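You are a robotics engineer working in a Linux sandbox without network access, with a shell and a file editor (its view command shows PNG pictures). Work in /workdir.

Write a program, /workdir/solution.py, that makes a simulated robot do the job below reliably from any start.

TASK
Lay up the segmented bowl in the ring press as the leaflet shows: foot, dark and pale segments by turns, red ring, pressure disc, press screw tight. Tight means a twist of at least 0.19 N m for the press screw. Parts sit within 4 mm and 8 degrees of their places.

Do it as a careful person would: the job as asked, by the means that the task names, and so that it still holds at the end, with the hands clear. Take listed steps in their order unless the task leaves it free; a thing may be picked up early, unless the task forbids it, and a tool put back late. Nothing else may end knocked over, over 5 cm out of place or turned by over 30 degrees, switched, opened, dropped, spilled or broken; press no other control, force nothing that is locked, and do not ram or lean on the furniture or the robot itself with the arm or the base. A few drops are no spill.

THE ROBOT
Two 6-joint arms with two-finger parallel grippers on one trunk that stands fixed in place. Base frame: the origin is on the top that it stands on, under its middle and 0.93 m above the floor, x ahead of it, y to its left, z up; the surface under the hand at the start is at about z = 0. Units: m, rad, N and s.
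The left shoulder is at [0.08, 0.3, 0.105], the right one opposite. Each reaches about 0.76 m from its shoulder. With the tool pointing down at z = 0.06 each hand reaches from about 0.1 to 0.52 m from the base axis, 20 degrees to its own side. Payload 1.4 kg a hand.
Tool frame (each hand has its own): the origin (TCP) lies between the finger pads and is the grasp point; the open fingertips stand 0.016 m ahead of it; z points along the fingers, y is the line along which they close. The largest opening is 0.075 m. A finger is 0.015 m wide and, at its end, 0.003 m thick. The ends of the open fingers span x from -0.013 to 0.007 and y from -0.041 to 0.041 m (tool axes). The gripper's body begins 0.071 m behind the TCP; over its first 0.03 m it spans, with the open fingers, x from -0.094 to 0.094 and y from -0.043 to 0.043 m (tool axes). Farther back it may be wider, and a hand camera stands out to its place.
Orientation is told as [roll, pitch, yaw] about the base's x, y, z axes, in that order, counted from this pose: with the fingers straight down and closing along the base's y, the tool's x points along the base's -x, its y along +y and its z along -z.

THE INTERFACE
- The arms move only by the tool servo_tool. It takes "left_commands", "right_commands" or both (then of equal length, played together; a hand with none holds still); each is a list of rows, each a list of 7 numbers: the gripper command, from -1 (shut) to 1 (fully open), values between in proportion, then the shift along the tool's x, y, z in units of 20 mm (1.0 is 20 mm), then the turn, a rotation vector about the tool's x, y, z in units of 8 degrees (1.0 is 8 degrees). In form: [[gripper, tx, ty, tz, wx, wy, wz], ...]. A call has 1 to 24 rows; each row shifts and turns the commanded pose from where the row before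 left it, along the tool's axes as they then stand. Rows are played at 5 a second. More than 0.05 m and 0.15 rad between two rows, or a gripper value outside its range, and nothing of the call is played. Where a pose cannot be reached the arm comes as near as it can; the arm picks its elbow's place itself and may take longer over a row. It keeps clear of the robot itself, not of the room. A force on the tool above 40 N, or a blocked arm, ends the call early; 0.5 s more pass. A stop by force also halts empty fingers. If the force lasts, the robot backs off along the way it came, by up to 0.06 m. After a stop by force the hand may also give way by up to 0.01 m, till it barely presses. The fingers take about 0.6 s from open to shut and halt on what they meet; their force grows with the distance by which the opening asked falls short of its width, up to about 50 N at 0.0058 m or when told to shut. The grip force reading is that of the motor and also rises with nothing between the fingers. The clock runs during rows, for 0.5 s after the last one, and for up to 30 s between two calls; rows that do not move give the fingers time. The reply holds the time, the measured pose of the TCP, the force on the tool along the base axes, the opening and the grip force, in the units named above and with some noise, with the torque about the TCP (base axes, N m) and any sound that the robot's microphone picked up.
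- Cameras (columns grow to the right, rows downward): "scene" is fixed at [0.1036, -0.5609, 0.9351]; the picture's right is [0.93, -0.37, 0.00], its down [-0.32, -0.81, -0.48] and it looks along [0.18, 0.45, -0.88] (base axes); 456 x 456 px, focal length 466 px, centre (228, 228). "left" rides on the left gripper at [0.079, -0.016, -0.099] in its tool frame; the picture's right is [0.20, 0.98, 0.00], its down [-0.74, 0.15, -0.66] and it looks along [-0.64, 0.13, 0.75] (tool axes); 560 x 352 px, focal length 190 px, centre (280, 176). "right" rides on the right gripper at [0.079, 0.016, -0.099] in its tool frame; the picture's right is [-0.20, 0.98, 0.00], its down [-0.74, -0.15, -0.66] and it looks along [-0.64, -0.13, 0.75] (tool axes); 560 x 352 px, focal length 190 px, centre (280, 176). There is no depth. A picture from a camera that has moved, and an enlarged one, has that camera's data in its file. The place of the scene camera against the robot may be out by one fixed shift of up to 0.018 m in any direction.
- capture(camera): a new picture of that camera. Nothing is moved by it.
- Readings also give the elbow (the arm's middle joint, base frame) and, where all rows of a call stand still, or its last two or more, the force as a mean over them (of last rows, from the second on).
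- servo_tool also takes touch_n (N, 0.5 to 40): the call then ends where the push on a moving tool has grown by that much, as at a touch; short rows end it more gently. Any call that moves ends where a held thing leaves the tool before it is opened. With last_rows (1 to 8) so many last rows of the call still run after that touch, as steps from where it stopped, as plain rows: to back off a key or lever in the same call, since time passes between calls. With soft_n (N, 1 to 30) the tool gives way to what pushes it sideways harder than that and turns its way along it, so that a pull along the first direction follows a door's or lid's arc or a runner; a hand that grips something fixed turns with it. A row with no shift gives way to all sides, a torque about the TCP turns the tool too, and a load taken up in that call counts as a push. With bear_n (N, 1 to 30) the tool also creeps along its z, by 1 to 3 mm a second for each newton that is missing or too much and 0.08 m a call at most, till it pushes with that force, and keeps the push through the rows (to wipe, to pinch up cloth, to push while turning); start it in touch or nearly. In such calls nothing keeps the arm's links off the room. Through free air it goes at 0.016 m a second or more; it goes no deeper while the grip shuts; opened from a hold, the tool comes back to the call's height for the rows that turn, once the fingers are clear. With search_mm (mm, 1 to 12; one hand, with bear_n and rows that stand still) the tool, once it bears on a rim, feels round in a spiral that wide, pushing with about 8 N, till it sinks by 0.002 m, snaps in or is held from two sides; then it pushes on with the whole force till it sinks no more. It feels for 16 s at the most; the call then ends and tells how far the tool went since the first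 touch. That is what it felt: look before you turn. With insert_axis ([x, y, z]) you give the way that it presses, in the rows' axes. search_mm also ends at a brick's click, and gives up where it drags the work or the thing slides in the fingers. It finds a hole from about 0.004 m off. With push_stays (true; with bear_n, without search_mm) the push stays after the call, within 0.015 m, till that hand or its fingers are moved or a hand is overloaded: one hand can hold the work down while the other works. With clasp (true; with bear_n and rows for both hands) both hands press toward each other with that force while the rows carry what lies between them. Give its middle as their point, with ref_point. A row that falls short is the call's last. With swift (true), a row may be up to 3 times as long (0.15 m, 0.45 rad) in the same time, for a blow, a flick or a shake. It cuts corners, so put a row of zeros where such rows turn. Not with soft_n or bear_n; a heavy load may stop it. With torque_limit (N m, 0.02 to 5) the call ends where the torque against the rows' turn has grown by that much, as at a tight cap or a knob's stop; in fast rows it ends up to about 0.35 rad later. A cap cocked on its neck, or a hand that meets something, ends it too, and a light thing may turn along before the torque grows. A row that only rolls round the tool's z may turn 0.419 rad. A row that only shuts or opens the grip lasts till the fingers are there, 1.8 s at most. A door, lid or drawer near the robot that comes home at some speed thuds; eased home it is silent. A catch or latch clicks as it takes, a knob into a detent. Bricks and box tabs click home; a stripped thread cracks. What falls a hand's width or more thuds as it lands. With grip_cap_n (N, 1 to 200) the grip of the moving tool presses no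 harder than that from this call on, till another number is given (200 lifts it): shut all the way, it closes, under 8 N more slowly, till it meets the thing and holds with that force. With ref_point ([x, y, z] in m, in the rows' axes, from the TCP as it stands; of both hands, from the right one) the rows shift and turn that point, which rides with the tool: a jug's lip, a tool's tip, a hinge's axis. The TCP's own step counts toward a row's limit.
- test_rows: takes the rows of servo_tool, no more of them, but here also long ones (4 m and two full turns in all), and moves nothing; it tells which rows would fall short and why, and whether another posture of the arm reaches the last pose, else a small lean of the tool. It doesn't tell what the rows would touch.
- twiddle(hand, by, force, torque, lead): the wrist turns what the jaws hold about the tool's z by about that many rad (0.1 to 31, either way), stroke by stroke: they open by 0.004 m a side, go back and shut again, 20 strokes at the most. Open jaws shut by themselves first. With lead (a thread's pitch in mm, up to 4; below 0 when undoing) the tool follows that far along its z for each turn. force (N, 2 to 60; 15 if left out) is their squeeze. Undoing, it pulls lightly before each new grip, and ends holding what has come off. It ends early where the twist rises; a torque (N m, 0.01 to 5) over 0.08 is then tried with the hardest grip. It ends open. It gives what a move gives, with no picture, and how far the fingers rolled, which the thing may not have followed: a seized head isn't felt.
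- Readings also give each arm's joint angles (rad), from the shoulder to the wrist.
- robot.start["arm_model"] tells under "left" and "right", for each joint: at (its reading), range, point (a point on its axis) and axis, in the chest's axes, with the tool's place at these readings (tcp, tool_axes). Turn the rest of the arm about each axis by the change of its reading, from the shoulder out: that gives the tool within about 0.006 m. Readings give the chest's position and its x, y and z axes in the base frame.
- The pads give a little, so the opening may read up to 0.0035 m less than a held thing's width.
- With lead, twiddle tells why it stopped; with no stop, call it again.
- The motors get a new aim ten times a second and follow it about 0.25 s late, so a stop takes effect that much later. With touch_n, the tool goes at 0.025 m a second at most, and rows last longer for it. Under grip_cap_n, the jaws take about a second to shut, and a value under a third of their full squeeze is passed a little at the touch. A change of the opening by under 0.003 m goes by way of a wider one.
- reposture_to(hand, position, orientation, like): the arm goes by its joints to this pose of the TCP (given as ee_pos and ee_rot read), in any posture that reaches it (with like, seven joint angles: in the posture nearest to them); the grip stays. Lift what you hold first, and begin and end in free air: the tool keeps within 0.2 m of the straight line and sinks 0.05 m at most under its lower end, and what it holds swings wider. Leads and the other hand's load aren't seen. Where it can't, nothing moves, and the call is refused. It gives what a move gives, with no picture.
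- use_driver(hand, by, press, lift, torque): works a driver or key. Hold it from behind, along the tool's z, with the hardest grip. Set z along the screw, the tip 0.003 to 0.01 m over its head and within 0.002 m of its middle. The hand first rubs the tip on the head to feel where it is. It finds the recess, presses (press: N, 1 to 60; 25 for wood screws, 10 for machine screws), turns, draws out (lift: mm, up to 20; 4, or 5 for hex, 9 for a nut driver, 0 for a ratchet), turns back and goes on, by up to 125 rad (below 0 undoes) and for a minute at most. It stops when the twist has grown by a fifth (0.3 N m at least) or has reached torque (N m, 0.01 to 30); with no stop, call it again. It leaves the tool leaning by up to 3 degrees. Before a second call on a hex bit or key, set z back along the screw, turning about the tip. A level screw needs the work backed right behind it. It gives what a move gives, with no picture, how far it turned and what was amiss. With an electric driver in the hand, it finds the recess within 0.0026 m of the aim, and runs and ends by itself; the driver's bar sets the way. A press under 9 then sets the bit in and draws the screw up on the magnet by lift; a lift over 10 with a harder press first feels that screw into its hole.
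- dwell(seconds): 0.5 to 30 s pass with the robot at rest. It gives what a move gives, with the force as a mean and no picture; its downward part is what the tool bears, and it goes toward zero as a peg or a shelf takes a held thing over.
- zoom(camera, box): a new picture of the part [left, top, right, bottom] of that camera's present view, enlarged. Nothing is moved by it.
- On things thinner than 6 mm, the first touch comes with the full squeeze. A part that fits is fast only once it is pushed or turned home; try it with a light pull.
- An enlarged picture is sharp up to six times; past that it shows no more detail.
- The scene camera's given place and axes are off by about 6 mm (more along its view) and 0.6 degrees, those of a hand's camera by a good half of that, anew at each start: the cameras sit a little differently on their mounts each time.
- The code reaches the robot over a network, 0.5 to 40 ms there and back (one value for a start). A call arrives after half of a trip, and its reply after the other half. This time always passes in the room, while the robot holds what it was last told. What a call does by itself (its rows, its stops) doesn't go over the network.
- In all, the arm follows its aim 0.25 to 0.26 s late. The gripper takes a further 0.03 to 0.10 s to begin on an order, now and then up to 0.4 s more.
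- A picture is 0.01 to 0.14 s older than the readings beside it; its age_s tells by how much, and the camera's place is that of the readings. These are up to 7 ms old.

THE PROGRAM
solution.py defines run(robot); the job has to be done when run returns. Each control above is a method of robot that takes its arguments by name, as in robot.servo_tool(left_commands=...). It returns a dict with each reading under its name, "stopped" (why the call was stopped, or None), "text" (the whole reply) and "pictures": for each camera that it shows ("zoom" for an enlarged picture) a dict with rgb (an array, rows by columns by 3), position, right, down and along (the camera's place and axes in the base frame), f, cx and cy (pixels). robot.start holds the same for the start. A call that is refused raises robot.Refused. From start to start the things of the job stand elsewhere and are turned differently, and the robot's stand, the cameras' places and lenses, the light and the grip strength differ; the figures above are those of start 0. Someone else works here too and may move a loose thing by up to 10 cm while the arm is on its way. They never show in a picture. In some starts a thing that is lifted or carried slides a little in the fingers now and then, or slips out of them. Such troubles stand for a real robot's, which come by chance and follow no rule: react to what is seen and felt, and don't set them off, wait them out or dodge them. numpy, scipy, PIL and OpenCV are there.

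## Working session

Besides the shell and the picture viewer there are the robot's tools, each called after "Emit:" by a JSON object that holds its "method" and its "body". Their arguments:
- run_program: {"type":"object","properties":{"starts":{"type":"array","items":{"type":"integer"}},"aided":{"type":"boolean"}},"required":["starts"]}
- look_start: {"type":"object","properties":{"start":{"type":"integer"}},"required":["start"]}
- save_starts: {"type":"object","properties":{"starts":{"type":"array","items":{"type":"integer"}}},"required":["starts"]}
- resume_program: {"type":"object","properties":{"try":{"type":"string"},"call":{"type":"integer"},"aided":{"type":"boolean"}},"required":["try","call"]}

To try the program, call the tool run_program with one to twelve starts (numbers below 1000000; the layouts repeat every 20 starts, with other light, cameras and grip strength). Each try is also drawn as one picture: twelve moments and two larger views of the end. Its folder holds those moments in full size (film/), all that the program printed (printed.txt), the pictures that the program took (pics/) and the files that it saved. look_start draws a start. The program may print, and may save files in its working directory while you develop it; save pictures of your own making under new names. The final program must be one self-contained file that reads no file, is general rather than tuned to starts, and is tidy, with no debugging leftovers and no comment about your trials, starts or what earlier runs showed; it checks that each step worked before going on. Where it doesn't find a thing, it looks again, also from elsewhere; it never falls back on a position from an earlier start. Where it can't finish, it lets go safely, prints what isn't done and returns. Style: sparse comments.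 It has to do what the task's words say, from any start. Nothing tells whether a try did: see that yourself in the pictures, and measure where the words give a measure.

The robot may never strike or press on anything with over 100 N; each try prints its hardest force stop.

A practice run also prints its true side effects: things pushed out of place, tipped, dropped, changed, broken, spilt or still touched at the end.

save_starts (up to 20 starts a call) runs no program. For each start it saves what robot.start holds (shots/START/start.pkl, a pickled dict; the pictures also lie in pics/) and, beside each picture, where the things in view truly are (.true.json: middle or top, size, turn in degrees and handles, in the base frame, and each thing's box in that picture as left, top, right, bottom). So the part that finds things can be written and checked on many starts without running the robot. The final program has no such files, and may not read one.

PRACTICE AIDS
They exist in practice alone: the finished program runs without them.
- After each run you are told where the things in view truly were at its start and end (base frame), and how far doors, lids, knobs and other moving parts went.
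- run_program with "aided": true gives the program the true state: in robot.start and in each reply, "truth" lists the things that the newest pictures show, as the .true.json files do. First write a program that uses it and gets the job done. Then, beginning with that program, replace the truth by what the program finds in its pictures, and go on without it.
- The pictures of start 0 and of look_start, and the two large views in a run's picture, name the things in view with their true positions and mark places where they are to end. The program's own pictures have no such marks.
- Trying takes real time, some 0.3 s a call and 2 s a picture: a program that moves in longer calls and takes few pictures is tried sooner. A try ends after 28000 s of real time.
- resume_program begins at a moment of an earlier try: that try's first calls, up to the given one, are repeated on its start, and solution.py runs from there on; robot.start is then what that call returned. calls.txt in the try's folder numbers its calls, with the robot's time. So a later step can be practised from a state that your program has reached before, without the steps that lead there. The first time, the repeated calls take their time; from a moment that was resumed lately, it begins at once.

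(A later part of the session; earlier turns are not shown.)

View /workdir/runs/038_start221/film.png

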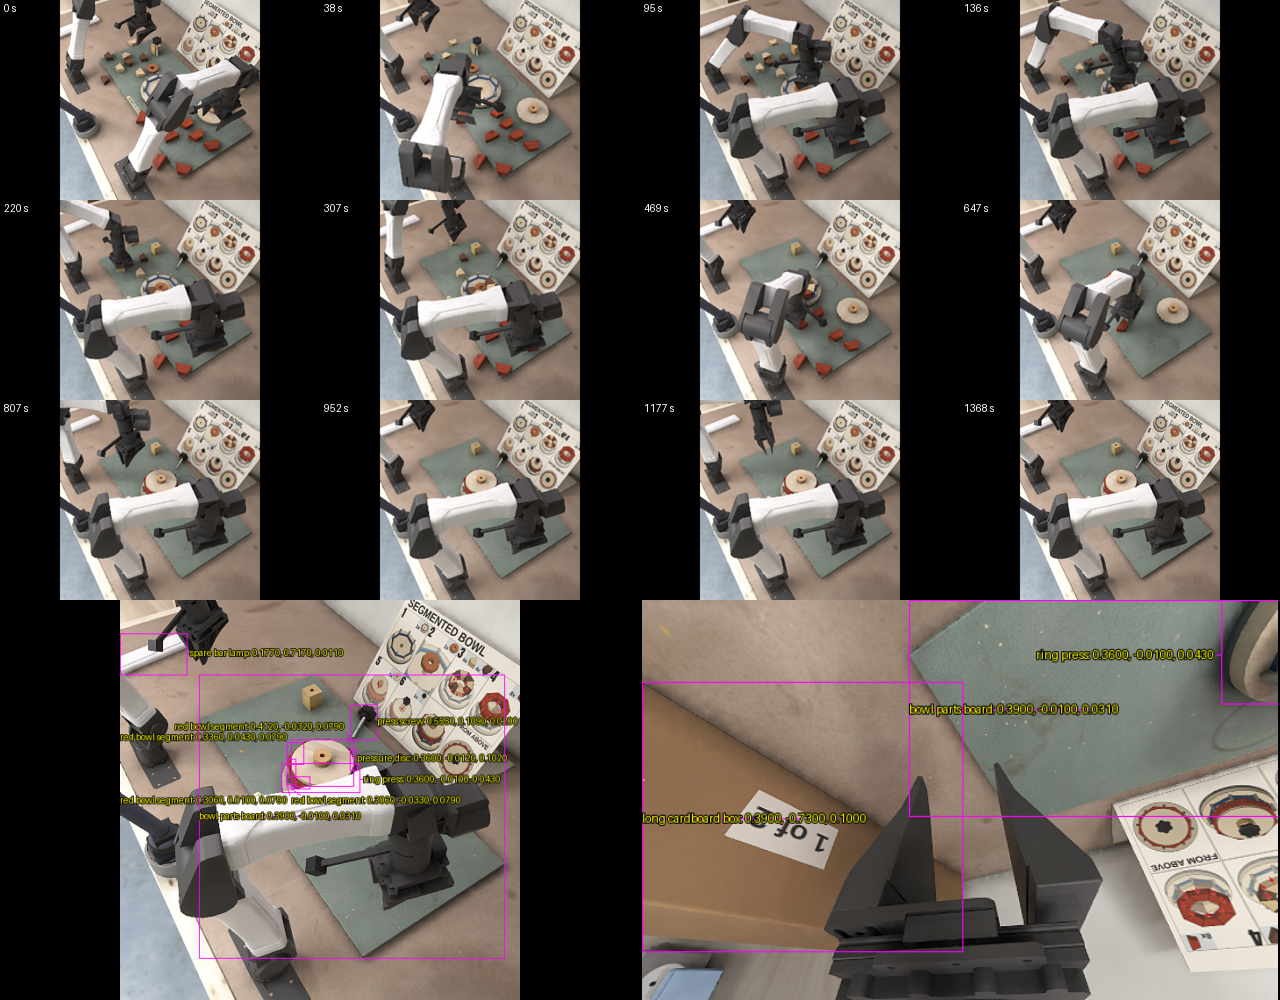

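```bash
cd /workdir && cmp solution.py final_v9.py && wc -l solution.py src/*.py && ls | head -80
```

```text
  2286 solution.py
   146 src/a_geom.py
   365 src/b_vision.py
   237 src/c_things.py
   280 src/d_arm.py
   330 src/e_scene.py
   217 src/f_plan.py
   734 src/g_job.py
    87 src/y_dev.py
    11 src/z_main.py
  4693 total
__pycache__
build.py
cmdv.py
devarm.py
dv.py
e1.py
e2.py
e3.py
e4.py
e5.py
ed.py
final_v9.py
lag.py
lg.py
lg.sh
mont.py
pics
runs
rv.py
shots
sm.sh
solution.py
src
src_v1
src_v2
src_v3
src_v4
src_v5
src_v6
src_v7
src_v8
src_v9
start0
t1.py
t10.py
t11.py
t12.py
t13.py
t14.py
t15.py
t16.py
t17.py
t18.py
t19.py
t2.py
t20.py
t21.py
t22.py
t23.py
t24.py
t25.py
t26.py
t27.py
t28.py
t29.py
t3.py
t30.py
t31.py
t32.py
t33.py
t34.py
t35.py
t36.py
t37.py
t38.py
t39.py
t4.py
t40.py
t41.py
t42.py
t43.py
t44.py
t45.py
t46.py
t47.py
t48.py
t49.py
t5.py
t50.py
t51.py
```

```bash
cd /workdir && cat src/c_things.py src/e_scene.py
```

```text
# ---------------------------------------------------------------- the things

MAT_TOP = 0.012
PRESS_TOP = 0.042
COURSE = 0.025
FOOT_THICK = 0.012
SPIGOT, PLATE, HUB = 0.007, 0.009, 0.018
BUSH = 0.0048
SCREW_NECK, SCREW_TIP = 0.0194, 0.1005
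TIP = 0.0143
OPEN = 0.075


def press_shape():
    """Origin in the middle of the base's top, x toward a flat of the fence."""
    shape = Shape("fence", 0.003)
    shape.prism(ngon(0.09156, 32, 0.096), -0.018, 0, bottom=False, walls=False, tinted=False)
    inner, crest, outer = ngon(0.0625, 8), ngon(0.064, 8), ngon(0.0698, 8)
    shape.loop(outer, 0.0068)
    for i in range(8):
        out = np.r_[unit(outer[i] + outer[i - 1]), 0]
        for line, z, faces in ((outer, 0, (out, -UP)), (inner, 0, (-out, -UP)),
                               (inner, 0.005, (-out, UP - out)), (crest, 0.0068, (UP, UP - out))):
            shape.edge((*line[i - 1], z), (*line[i], z), *faces)
        shape.solid(np.array([(*line[j], z) for j in (i - 1, i) for line, z in
                              ((inner, 0), (inner, 0.005), (crest, 0.0068), (outer, 0.0068), (outer, 0))]))
        pin = unit(outer[i]) * 0.0784
        shape.prism(ngon(0.004, 16) + pin, 0, 0.030, smooth=True, top=False, bottom=False, tinted=False)
        shape.loop(ngon(0.0035, 8) + pin, 0.0312, tinted=False)
    shape.prism(ngon(0.0089, 16), 0, BUSH, smooth=True, tinted=False)
    shape.loop(ngon(0.00535, 16), BUSH, outward=-1, tinted=False)
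    return shape


def segment_shape(material, inner, outer):
    """Origin in the middle, y outward. The edges are eased a little."""
    half = (outer - inner) / 2 - 0.00016
    short, long = (apothem * math.tan(22.5 * DEG) - 0.0004 for apothem in (inner, outer))
    outline = np.array([(-short, -half), (short, -half), (long, half), (-long, half)])
    return Shape(material).prism(outline, 0.00035 - COURSE / 2, COURSE / 2 - 0.00035)


def bored_shape(material, outline, height, bore):
    shape = Shape(material).prism(outline, -height / 2, height / 2)
    shape.loop(ngon(bore, 16), height / 2, outward=-1, tinted=False)
    return shape


def disc_shape():
    """Origin in the middle of the hub."""
    shape = Shape("hub", 0.003).prism(ngon(0.0199, 24), -HUB / 2, HUB / 2, smooth=True)
    shape.loop(ngon(0.00534, 12), HUB / 2, outward=-1, tinted=False)
    shape.step = 0.005
    shape.prism(ngon(0.068, 48), -HUB / 2 - PLATE, -HUB / 2, walls=False, tinted=False)
    return shape.solid(slab(ngon(0.02, 8), -HUB / 2 - PLATE - SPIGOT, -HUB / 2 - PLATE))


def screw_shape():
    """Origin in the middle of the knob, z from the tip to the knob, x toward a lobe."""
    angle = np.arange(72) * 5 * DEG
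    radius = 0.0225 + 0.002 * np.cos(6 * angle)
    shape = Shape("black").prism(radius[:, None] * np.c_[np.cos(angle), np.sin(angle)], -0.0072, 0.0072, smooth=True)
    shape.prism(ngon(0.0115, 16), -SCREW_NECK, -0.0072, smooth=True, top=False)
    shape.step = 0.003
    shape.prism(ngon(0.0047, 16), 0.003 - SCREW_TIP, -SCREW_NECK, smooth=True, top=False, bottom=False, tinted=False)
    shape.loop(ngon(0.0027, 16), -SCREW_TIP, -1, tinted=False)
    return shape


@functools.cache
def hand_shape(gap_mm):
    """Fingers, gripper body, wrist and camera in the tool frame."""
    shape = Shape("black", 0.0015)
    sections = [(TIP, -0.0064, 0.0061, 0.0026), (-0.0153, -0.0275, 0.0083, 0.0062),
                (-0.040, -0.045, 0.0094, 0.0154), (-0.071, -0.067, 0.011, 0.034)]
    for side in (1, -1):
        pad, out = np.array([0, side * gap_mm / 2000, 0]), np.array([0.0, side, 0])
        rings = [box((back, front), (0, side * thick), (z,)) + pad for z, back, front, thick in sections]
        for low, high in zip(rings, rings[1:]):
            shape.solid(np.vstack([low, high]))
        shape.edge(rings[0][2], rings[0][0], -out, UP)
        shape.edge(rings[0][0], pad + (-0.0379, 0, -0.03), -out, (-0.8, 0, 0.6))
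        shape.edge(rings[0][3], rings[1][3], (1, 0, 0), out + 0.3 * UP)
        shape.edge(rings[1][3], rings[2][3], (1, 0, 0), out + (-0.3, 0, 0.8))
    return shape


@functools.cache
def hand_bulk(gap_mm):
    shape = Shape()
    for hull in hand_shape(gap_mm).hulls:
        shape.solid(hull)
    shape.solid(np.vstack([box((-0.045, 0.009), (-gap_mm / 2000 - 0.012, gap_mm / 2000 + 0.012), (-0.032,)),
                           box((-0.096, 0.011), (-0.046, 0.046), (-0.064, -0.101))]))
    shape.solid(box((-0.09, 0.0), (-0.048, 0.048), (-0.22, -0.101)))
    shape.solid(np.vstack([box((0.064, 0.1), (-0.034, 0.034), (-0.122, -0.082)),
                           box((0,), (-0.02, 0.02), (-0.14, -0.11))]))
    return shape


def grip_from_above(top, depth, yaw, pitch):
    """Tool pose whose fingers reach `depth` below the height `top`, centred on the z axis."""
    R = rot((0, 0, yaw)) @ rot((0, -pitch, 0)) @ TOOL_DOWN
    front = np.array([(0.0061, 0, TIP), (0.0083, 0, -0.0153)]) @ R.T
    back = np.array([(-0.0064, 0, TIP), (-0.0379, 0, -0.03)]) @ R.T
    level = min(front[0, 2], back[0, 2]) + depth
    middle = sum(a + (b - a) * (level - a[2]) / (b[2] - a[2]) for a, b in (front, back)) / 2
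    return pose(top * UP - middle, R)


class Grip:
    """A way to hold a part: the tool's pose G in the part's frame, the width held, and how awkward it is.

    The hand comes to it turned by `slant`, to which the part gives way. A grip that is not `final` serves
    only to set the part down elsewhere, turned like one of `rests` if it is meant to fall over.
    """

    def __init__(self, G, width, cost, final=True, rests=(), slant=0.0):
        self.G, self.width, self.cost, self.final, self.rests = G, width, cost, final, rests
        self.way_in = G @ shift(z=0.007) @ turn(x=slant) @ shift(z=-0.007)


def grips_from_above(top, depth, width, yaws, pitches):
    return [Grip(grip_from_above(top, depth, yaw * DEG, pitch * DEG), width, ((pitch - 8) / 22) ** 2)
            for yaw in yaws for pitch in pitches]


def grips_on_edge(shape, slants):
    """Grips across a segment that stands on a side, to lean it until it falls flat."""
    grips = []
    for way, slant in itertools.product((0, 180, 112.5, -112.5), slants):
        stand = turn(z=-way * DEG) @ turn(x=90 * DEG)
        top = (shape.corners @ stand[:3, 2]).max()
        rests = [(turn(x=lean * DEG) @ inv(stand))[:3, :3] for lean in (52, -52)]
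        for grip in grips_from_above(top, 0.022 if way % 180 else 0.014, COURSE, (0, 180), range(-16, 49, 16)):
            grips.append(Grip(stand @ grip.G, COURSE, grip.cost + abs(slant) / 7, False, rests, slant * DEG))
    return grips


def spare_grips(shape):
    """Grips for a segment in an awkward spot: slanted ones, and those between a mitre and the corner opposite."""
    grips = grips_on_edge(shape, (-14, 14))
    for yaw in (0, 180, 67.5, -67.5, 112.5, -112.5):
        corners = shape.corners @ rot(UP * yaw * DEG)
        low, high = corners[corners[:, 1].argmin()], corners[corners[:, 1].argmax()]
        along = 0.0 if yaw % 180 == 0 else min(low[0], high[0], key=abs)
        middle = turn(z=yaw * DEG) @ shift(along, (low[1] + high[1]) / 2)
        plain = grips_from_above(COURSE / 2, 0.014, high[1] - low[1], (0,), range(-28, 57, 12))
        for grip, slant in itertools.product(plain, (0, -14, 14)):
            cost = grip.cost + 0.5 * (yaw % 180 != 0) + abs(slant) / 7
            grips.append(Grip(middle @ grip.G, grip.width, cost, False, slant=slant * DEG))
    return grips


class Kind:
    """A kind of part: its shape, the ways it may lie and the ways to hold it.

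    `lying` lists rotations from upright with the height of what the part then rests on.
    """

    def __init__(self, name, shape, count, period, lying, grips=(), spares=(), two_sided=False):
        self.name, self.shape, self.count = name, shape, count
        self.period = self.symmetry = period * DEG
        self.grips, self.spares, self.two_sided = list(grips), list(spares), two_sided
        self.body = Shape().solid(shape.hulls[0])
        self.rotations = np.array([R for R, _ in lying])
        self.heights = np.array([ground - (shape.corners @ R[2]).min() for R, ground in lying])
        self.tilts = np.arccos(np.clip(self.rotations[:, 2, 2], -1, 1))
        self.rests = [np.eye(3)]
        self.lift = self.rise = 0.03


def headings(R, ground, span, step):
    return [(rot((0, 0, yaw * DEG)) @ R, ground) for yaw in range(0, span, step)]


def flat_or_tilted(period):
    lying = headings(np.eye(3), MAT_TOP, period, 15)
    for tilt, way in itertools.product((18, 36), range(0, period, 45)):
        axis = np.array([math.cos(way * DEG), math.sin(way * DEG), 0])
        lying += headings(rot(axis * tilt * DEG), 0.002, 360, 15)
    return lying


def segment_kind(name, count, inner, outer, depth):
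    lying = flat_or_tilted(360)
    for way in (0, 180, 112.5):
        lying += headings(rot((-90 * DEG, 0, 0)) @ rot((0, 0, way * DEG)), MAT_TOP / 2, 360, 15)
    shape = segment_shape(name, inner, outer)
    grips = grips_from_above(COURSE / 2, depth, outer - inner, (0, 180), range(-32, 41, 8))
    return Kind(name, shape, count, 360, lying, grips + grips_on_edge(shape, (0,)), spare_grips(shape), two_sided=True)


def knob_grip(yaw, pitch):
    return turn(z=yaw) @ turn(y=-pitch) @ pose(R=TOOL_DOWN) @ shift(0.005, 0, 0.002)


def screw_kind():
    shape = screw_shape()
    lying = headings(np.eye(3), MAT_TOP + 0.001, 60, 15)
    rests = [rot((0, 79 * DEG, 0)) @ rot((0, 0, roll * DEG)) for roll in range(0, 360, 30)]
    for R in rests[:2]:
        lying += headings(R, MAT_TOP, 360, 15)
    grips, spares = [], []
    for yaw, pitch in itertools.product(range(0, 360, 15), (32, 40, 48, 56, 70, 85)):
        askew = abs(wrap(yaw, 60)) / 30
        G, width, cost = knob_grip(yaw * DEG, pitch * DEG), 0.045 + 0.004 * askew, ((pitch - 38) / 16) ** 2 + askew
        grips.append(Grip(G, width, cost, pitch < 60))
        spares.append(Grip(knob_grip(yaw * DEG, -pitch * DEG), width, 0.5 + askew, False))
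    for grip in grips_from_above(0.005, 0.012, 0.0095, (0, 180), range(-48, 49, 12)):
        G = shift(z=-0.048) @ turn(y=90 * DEG) @ grip.G
        if clearance(hand_bulk(24), G, [(Shape().solid(shape.hulls[0]), np.eye(4))]) > 0.004:
            spares += [Grip(turn(z=yaw * DEG) @ G, grip.width, grip.cost / 3 + 1, False) for yaw in range(0, 360, 15)]
    kind = Kind("screw", shape, 1, 15, lying, grips, spares)
    kind.rests, kind.lift, kind.rise, kind.symmetry = rests[1::2], 0.065, 0.1, 60 * DEG
    return kind


PRESS = press_shape()
# Round the press: the leaflet behind it and the clutter at both ends of the table.
KEEP_OUT = [Shape().solid(np.array([(x, y, z) for y in (-0.25, 0.25) for x, z in
                                    ((0.225, -0.05), (0.29, 0.2), (0.33, 0.2), (0.33, -0.05))]))]
KEEP_OUT += [Shape().solid(box((-0.25, 0.25), (0.6 * side, 0.63 * side), (-0.05, 0.2))) for side in (1, -1)]
# The robot's own trunk and the stands of its arms.
STANDS = [(Shape().solid(box((-0.08, 0.04), (-0.06, 0.06), (0, 0.4))), np.eye(4))]
STANDS += [(Shape().solid(slab(ngon(0.03, 8), 0, 0.13)), shift(0.08, 0.3 * side)) for side in (1, -1)]
WALNUT = segment_kind("walnut", 4, 0.029, 0.062, 0.009)
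MAPLE = segment_kind("maple", 4, 0.029, 0.062, 0.009)
RED = segment_kind("red", 8, 0.042, 0.074, 0.012)
FOOT = Kind("foot", bored_shape("foot", ngon(0.0284, 8), FOOT_THICK - 0.0004, 0.0093), 1, 45, flat_or_tilted(45),
            grips_from_above(FOOT_THICK / 2, 0.009, 0.057, range(0, 360, 45), range(-24, 33, 8)), two_sided=True)
DISC = Kind("disc", disc_shape(), 1, 15, [(np.eye(3), MAT_TOP)],
            grips_from_above(HUB / 2, 0.013, 0.040, range(0, 360, 15), range(-8, 41, 8)))
BLOCK = Kind("block", bored_shape("maple", ngon(0.0198, 4), 0.0496, 0.0055), 1, 90,
             headings(np.eye(3), MAT_TOP, 90, 15))
SCREW = screw_kind()
KINDS = [FOOT, WALNUT, MAPLE, RED, DISC, BLOCK, SCREW]
# ---------------------------------------------------------------- what is known of the table

WORK_AREA = np.array([(0.09, -0.75), (0.575, 0.65)])
RAYS = ngon(math.cos(math.pi / 24), 24)
FLIP = turn(y=math.pi)


class Part:
    def __init__(self, kind, T):
        self.kind, self.T = kind, T
        self.goal = None
        self.score = 0.0
        self.seen = None
        self.failures = 0
        self.bad_grips = set()

    @property
    def item(self):
        return self.kind.shape, self.T

    @property
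    def lift(self):
        return self.kind.lift if tilt_of(self.T) < 45 * DEG else 0.03

    def take(self, fit, view):
        upside_down = self.kind.two_sided and fit.T[2, 2] < -0.3
        T = fit.T @ FLIP if upside_down else fit.T
        twist = yaw_of(inv(self.T) @ T)
        self.T, self.score, self.seen = T @ turn(z=wrap(twist, self.kind.symmetry) - twist), fit.score, view


def apart(A, B):
    return norm(A[:3, 3] - B[:3, 3])


def match_outline(view, kind, centres, lengths, cut, ground):
    """Poses of a kind whose outline fits rays cast from candidate centres in a blob, best first."""
    middle = centres.mean(axis=0)
    places = np.array([view.on_plane(middle, ground + z) for z in kind.heights])
    corners = np.einsum("hij,kj->hki", kind.rotations, kind.body.corners) + places[:, None]
    support = ((view.project(corners) - middle) @ RAYS.T).max(axis=1)
    reach = (support[:, None] / np.maximum(RAYS @ RAYS.T, 1e-3)).min(axis=2)
    millimetre = 1e-3 * view.f / norm(places[0] - view.camera[:3, 3])
    miss = ((lengths[:, None] - reach[None]) / (1.5 * millimetre + 0.7)).astype(np.float32)
    cost = np.where(miss > 0, np.minimum(miss ** 2, 2.5), np.minimum(miss ** 2, 9) * ~cut[:, None]).mean(axis=2)
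    best = cost.argmin(axis=0)
    cost = cost.min(axis=0) + 0.15 * (kind.tilts > 0.1)
    found = []
    for h in np.argsort(cost)[:40]:
        R = kind.rotations[h]
        if cost[h] < 2.0 and all(np.trace(R.T @ T[:3, :3]) < 1 + 2 * math.cos(22 * DEG) for _, T in found):
            found.append((cost[h], pose(view.on_plane(centres[best[h]], ground + kind.heights[h]), R)))
    return found


class Scene:
    def __init__(self):
        self.press = None
        self.parts = []
        xs, ys = (np.arange(low, high, 0.01) for low, high in WORK_AREA.T)
        self.cells = np.stack(np.meshgrid(xs, ys, [MAT_TOP], indexing="ij"), axis=-1)[:, :, 0]
        self.mat = np.zeros(self.cells.shape[:2], bool)

    def items(self, near=None, but=()):
        found = [part.item for part in self.parts if part not in but]
        if self.press is not None:
            found.append((PRESS, self.press))
        return [(shape, T) for shape, T in found if near is None or apart(T, near) < 0.2]

    def of_kind(self, kind):
        return [part for part in self.parts if part.kind is kind]

    def in_work_area(self, point):
        inside = ((point[:2] > WORK_AREA[0]) & (point[:2] < WORK_AREA[1])).all()
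        return inside and (self.press is None or abs(point[1] - self.press[1, 3]) < 0.58)

    def fence_guesses(self, view):
        """Poses of the press that the blue of its fence suggests."""
        points = view.on_plane(np.argwhere(view.mask("fence"))[:, ::-1], PRESS_TOP + 0.004)
        points = points[((points[:, :2] > WORK_AREA[0]) & (points[:, :2] < WORK_AREA[1])).all(axis=1), :2]
        if len(points) < 60:
            return []
        points = points[::max(1, len(points) // 400)]
        centres = (points[::4, None] + 0.067 * RAYS).reshape(-1, 2)
        off = abs(np.linalg.norm(centres[:, None] - points, axis=2) - 0.067)
        centre = centres[np.exp(-(off / 0.007) ** 2).sum(axis=1).argmax()]
        return [pose((*centre, PRESS_TOP), rot(UP * yaw * DEG)) for yaw in (0, 11, -11, 22)]

    def landmark(self, held):
        """The press and what may hide it. A held disc hides so much that the red ring then counts as part of it."""
        ring = [part for part in self.of_kind(RED) if part.goal and held and held.kind is DISC]
        shape = Shape(PRESS.material).join(PRESS, np.eye(4)) if ring else PRESS
        for part in ring:
            shape.join(RED.shape, inv(self.press) @ part.T)
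        return shape, [part.item for part in self.parts if part not in ring]

    def sight_press(self, arm, view):
        """Finds the press in the picture, and from it the camera's true pose."""
        shape, others = self.landmark(arm.held)
        fits = []
        if len(arm.sightings) >= 3:
            fits.append(Fit(view, shape, self.press, spread(2, 1), others))
        if not fits or fits[0].cover < 0.6:
            for guess in self.fence_guesses(view):
                rough = Fit(view, PRESS, guess, spread(5, 3), others, reaches=(18, 9, 4))
                fits.append(Fit(view, PRESS, rough.T, spread(8, 5), others, reaches=(7, 4, 3)))
        least = 100 if len(arm.sightings) < 6 else 50
        fit = max(fits, key=lambda fit: fit.score * (fit.count > least), default=None)
        note("press", view.number, fit and (fit.score, fit.cover, fit.count))  # dev
        if fit is None or fit.count <= least or fit.cover < 0.5:
            return False
        if self.press is None:
            self.press = pose((*fit.T[:2, 3], PRESS_TOP), rot(UP * wrap(yaw_of(fit.T), 45 * DEG)))
        twist = yaw_of(inv(self.press) @ fit.T)
        back = turn(z=wrap(twist, 45 * DEG) - twist)
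        found, axes = fit.T @ back, np.kron(np.eye(2), back[:3, :3])
        if len(arm.sightings) >= 6 and (apart(found, self.press) > 0.008 or abs(wrap(twist, 45 * DEG)) > 3 * DEG):
            if fit.cover < 0.7 or fit.count < 150:
                return False
            self.move_press(pose((*found[:2, 3], PRESS_TOP), rot(UP * yaw_of(found))))
        note("press off", millis(inv(self.press) @ found))  # dev
        before = view.camera
        arm.calibrate(self.press, inv(before) @ found, axes.T @ fit.covariance @ axes)
        view.camera = arm.tool @ arm.mount
        view.hand = [(shape, arm.tool) for shape, _ in view.hand]
        if arm.held:
            arm.held.T = view.camera @ inv(before) @ arm.held.T
        return True

    def sight_disc(self, arm, view):
        """Takes the camera's true pose from the laid disc, which hides the press from above."""
        disc = next(part for part in self.of_kind(DISC) if part.goal)
        screws = [screw.item for screw in self.of_kind(SCREW)]
        fit = Fit(view, DISC.shape, disc.T, spread(2.5, 0.4), screws)
        for aside in box((-0.006, 0, 0.006), (-0.006, 0, 0.006), (-0.004, 0.004)) if fit.cover < 0.82 else ():
            other = Fit(view, DISC.shape, pose(aside) @ disc.T, spread(3, 0.7), screws)
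            fit = other if other.score > fit.score + 0.03 else fit
        note("disc", view.number, fit.score, fit.cover, fit.count, millis(inv(disc.T) @ fit.T))  # dev
        if fit.count < 30 or fit.cover < 0.65:
            return False
        if arm.held and not np.allclose(arm.local, np.eye(4)):
            # Once the screw touches the disc, it drags it along.
            in_hub = arm.held.T[2, 3] - SCREW_TIP < disc.T[2, 3] + HUB / 2 - 0.001
            if in_hub or norm((fit.T - disc.T)[:2, 3]) > 0.0025:
                disc.T = pose((*fit.T[:2, 3], disc.T[2, 3]), disc.T[:3, :3])
                note("DISC MOVED" if not in_hub else "drag", millis(inv(self.press) @ disc.T))  # dev
        change = disc.T @ inv(fit.T)
        arm.local, view.camera = change @ arm.local, change @ view.camera
        view.hand = [(shape, arm.tool) for shape, _ in view.hand]
        if arm.held:
            arm.held.T = change @ arm.held.T
        return True

    def move_press(self, T):
        note("PRESS MOVED", millis(inv(self.press) @ T))  # dev
        for part in self.parts:
            if part.goal is not None:
                part.T = T @ inv(self.press) @ part.T
        self.press = T

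    def showing(self, view, part):
        """The share of a part that the picture should show."""
        corners = part.kind.body.corners
        points = apply(part.T, 0.75 * corners + 0.25 * corners.mean(axis=0))
        local = apply(inv(view.camera), points)
        clear = view.inside(view.pixels(local), 6) & (local[:, 2] > 0.03)
        if clear.any():
            top = apply(part.T, corners)[:, 2].max()
            eye = view.camera[:3, 3]
            rise = np.clip((top - points[:, 2]) / np.maximum(eye[2] - points[:, 2], 0.01), 0, 0.5)
            clear &= ~hidden_by(view, points + rise[:, None] * (eye - points), self.items(part.T, [part]))
        return clear.mean()

    def is_gone(self, view, part):
        """Whether the part's place shows little of its colour that other parts do not account for."""
        rivals = [other for other in self.of_kind(part.kind) if other is not part and other.score >= part.score - 0.1]
        if part.kind.count == 1 and not rivals:
            return False
        own = view.outline([(part.kind.body, part.T)]) & ~view.outline(view.hand)
        others = view.outline([other.item for other in self.parts if other.seen is view or other.goal], 2)
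        return (view.mask(part.kind.shape.material) & own & ~others).sum() < 0.3 * own.sum()

    def observe(self, view, held=None):
        """Updates the loose parts that the picture shows, drops those that are gone and adds new ones."""
        doubtful = {}
        for part in [part for part in self.parts if part is not held and part.goal is None]:
            if view.f / apart(part.T, view.camera) < 450 or self.showing(view, part) < 0.7:
                continue
            fit = Fit(view, part.kind.shape, part.T, spread(3, 3), self.items(part.T, [part]))
            if self.convincing(view, part.kind, fit):
                part.take(fit, view)
            if part.seen is not view or fit.score < 0.62:
                doubtful[part] = fit.score if part.seen is view else 0.0
        for material in ("red", "walnut", "foot", "hub", "maple"):
            self.detect(view, material, doubtful)
        self.find_screw_in_block(view)
        self.detect(view, "black", doubtful)
        for part in doubtful:
            if part in self.parts and part.seen is not view and self.is_gone(view, part):
                note("gone", view.number, part.kind.name, millis(part.T))  # dev
                self.parts.remove(part)
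        self.map_mat(view)
        record(view, self)  # dev

    def convincing(self, view, kind, fit):
        least = {DISC: 0.48, SCREW: np.clip(1.18 - fit.cover, 0.36, 0.48)}.get(kind, 0.42)
        if fit.score < least or fit.cover < 0.62 or not self.in_work_area(fit.T[:3, 3]):
            return False
        hand = view.outline(view.hand)
        inner = view.outline([(kind.body, fit.T)], -1) & ~hand
        if kind is DISC:
            plate = view.rgb[view.outline([(kind.shape, fit.T)], -1) & ~hand & ~inner]
            if not len(plate) or np.median(view.likeness(plate, "pale")) < 0.3:
                return False
        low = apply(fit.T, kind.shape.corners)[:, 2].min()
        high = 0.105 if self.press is not None and apart(fit.T, self.press) < 0.16 else 0.045
        return inner.any() and view.mask(kind.shape.material)[inner].mean() > 0.6 and -0.02 < low < high

    @staticmethod
    def in_full_view(view, kind, fit):
        """Whether enough of a new find shows to tell it from scraps of other things."""
        if kind is SCREW and tilt_of(fit.T) > 45 * DEG and unit((view.camera - fit.T)[:3, 3]) @ fit.T[:3, 2] > 0.8:
            return False
        points = apply(fit.T, kind.shape.corners)
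        clear = view.inside(view.project(points)) & ~hidden_by(view, points, ())
        return clear.mean() >= (0.7 if kind in (DISC, SCREW) else 0.5)

    def find_screw_in_block(self, view):
        for block in self.of_kind(BLOCK):
            if block.seen is view and not any(apart(screw.T, block.T) < 0.1 for screw in self.of_kind(SCREW)):
                guesses = [block.T @ shift(z=0.077) @ turn(z=yaw * DEG) for yaw in (0, 20, 40)]
                fit = max((Fit(view, SCREW.shape, T, spread(3, (3, 3, 10)), self.items(T)) for T in guesses),
                          key=lambda fit: fit.score)
                if self.convincing(view, SCREW, fit) and self.in_full_view(view, SCREW, fit):
                    self.admit(view, SCREW, fit, {})

    def detect(self, view, material, doubtful):
        known = [part.item for part in self.parts if part not in doubtful]
        if material != "hub":
            known += [part.item for part in doubtful if part.kind is DISC]
        covered = view.outline(view.hand + known, 2)
        contours, _ = cv2.findContours((view.mask(material) & ~covered).astype(np.uint8), cv2.RETR_EXTERNAL,
                                       cv2.CHAIN_APPROX_NONE)
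        blobs = cv2.drawContours(np.zeros(covered.shape, np.uint8), contours, -1, 1, -1) * ~covered
        depth = cv2.distanceTransform(np.pad(blobs, 1), cv2.DIST_L2, 5)[1:-1, 1:-1]
        rows, columns = np.nonzero(depth > 3)
        size = np.zeros(len(rows))
        for height in (0.11, 0.03) if material == "black" else (0.03,):
            ground = view.on_plane(np.c_[columns, rows], height)
            within = ((ground[:, :2] > WORK_AREA[0]) & (ground[:, :2] < WORK_AREA[1])).all(axis=1)
            size[within] = (depth[rows, columns] * np.linalg.norm(ground - view.camera[:3, 3], axis=1) / view.f)[within]
        left = size > 0.007 + 0.002 * (material != "black")
        for _ in range(16):
            if not left.any():
                break
            peak = np.argmax(size * left)
            seed, radius = np.array([columns[peak], rows[peak]]), depth[rows[peak], columns[peak]]
            left &= np.hypot(columns - seed[0], rows - seed[1]) > 1.2 * radius
            found = self.identify(view, material, np.where(covered, 2, blobs), seed, radius, doubtful)
            if found:
                kind, fit = found
                taken = view.outline([(kind.shape, fit.T)], 2)
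                covered |= taken
                left &= ~taken[rows, columns]
                self.admit(view, kind, fit, doubtful)

    def identify(self, view, material, blobs, seed, radius, doubtful):
        """The kind and pose that best explain the blob round a seed pixel."""
        grid = np.linspace(-0.6, 0.6, 7) * radius
        centres = seed + box(grid, grid)
        steps = np.linspace(0, 4 * radius, 64)
        spots = np.round(centres[:, None, None] + RAYS[None, :, None] * steps[:, None]).astype(int) + 1
        state = np.pad(blobs, 1, constant_values=2)[np.clip(spots[..., 1], 0, view.size[1] + 1),
                                                    np.clip(spots[..., 0], 0, view.size[0] + 1)]
        state[..., -1] = 0
        ends = (state != 1).argmax(axis=2)
        cut = np.take_along_axis(state, ends[..., None], 2)[..., 0] == 2
        if cut.mean() > 0.45:
            return None
        grounds = [0.0]
        if self.press is not None and norm(view.on_plane(seed, 0.07)[:2] - self.press[:2, 3]) < 0.11:
            grounds += [PRESS_TOP - MAT_TOP + layer * COURSE for layer in range(3)]
        best, best_score = None, 0.0
        for kind in KINDS:
            if kind.shape.material != material:
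                continue
            guesses = [guess for ground in grounds for guess in
                       match_outline(view, kind, centres, steps[ends] - steps[1] / 2, cut, ground)]
            guesses = [T for _, T in sorted(guesses, key=lambda guess: guess[0])[:14 if kind is SCREW else 6]]
            root, reaches = spread(4, 3 if kind in (DISC, BLOCK) else 6), (12, 5, 3)
            if kind is SCREW and all(doubtful.get(screw, 1.0) < 0.3 for screw in self.of_kind(SCREW)):
                # Shadows blur the outline of the black knob, so a missing screw is tried lying every way.
                guesses += [pose(view.on_plane(seed, z), R) for R, z in zip(kind.rotations[4:], kind.heights[4:])]
                root, reaches = spread(6, 6), (18, 8, 3)
            for T in guesses:
                others = self.items(T, list(doubtful))
                fit = Fit(view, kind.shape, T, root, others, reaches)
                if kind is SCREW and fit.cover > 0.55:
                    fit = Fit(view, kind.shape, fit.T, spread(3, (3, 3, 12)), others)
                score = fit.score - 0.04 * (8 * DEG < tilt_of(fit.T) < 70 * DEG)
                if score > best_score and self.convincing(view, kind, fit) and self.in_full_view(view, kind, fit):
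                    best, best_score = (kind, fit), score
                if best_score > 0.78:
                    return best
        return best

    def admit(self, view, kind, fit, doubtful):
        """Takes a find in, unless a better one stands against it."""
        def standing(part):
            if part in doubtful:
                return max(doubtful[part], part.score - (0.25 if part.kind is kind else 0.1))
            return 1.0 if part.seen is view and part in rivals else part.score - 0.05

        rivals = [part for part in self.parts if part.goal is None and (
            apart(part.T, fit.T) < 0.022 or clearance(kind.body, fit.T, [(part.kind.body, part.T)]) < -0.008)]
        if any(standing(part) > fit.score for part in rivals + self.of_kind(kind) * (kind.count == 1)):
            return
        part = next((part for part in rivals if part.kind is kind), None) or Part(kind, fit.T)
        note("found", view.number, kind.name, millis(fit.T), fit.score, len(rivals))  # dev
        if kind.count == 1:
            rivals += [other for other in self.of_kind(kind) if other.goal is None and other.score < fit.score - 0.1]
        self.parts = [other for other in self.parts if other not in rivals] + [part]
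        doubtful.pop(part, None)
        part.take(fit, view)

    def map_mat(self, view):
        local = apply(inv(view.camera), self.cells)
        pixels = view.pixels(local)
        seen = view.inside(pixels) & (local[..., 2] > 0.05)
        self.mat |= seen & (view.likeness(view.sample(pixels), "mat") > 0.5)
```

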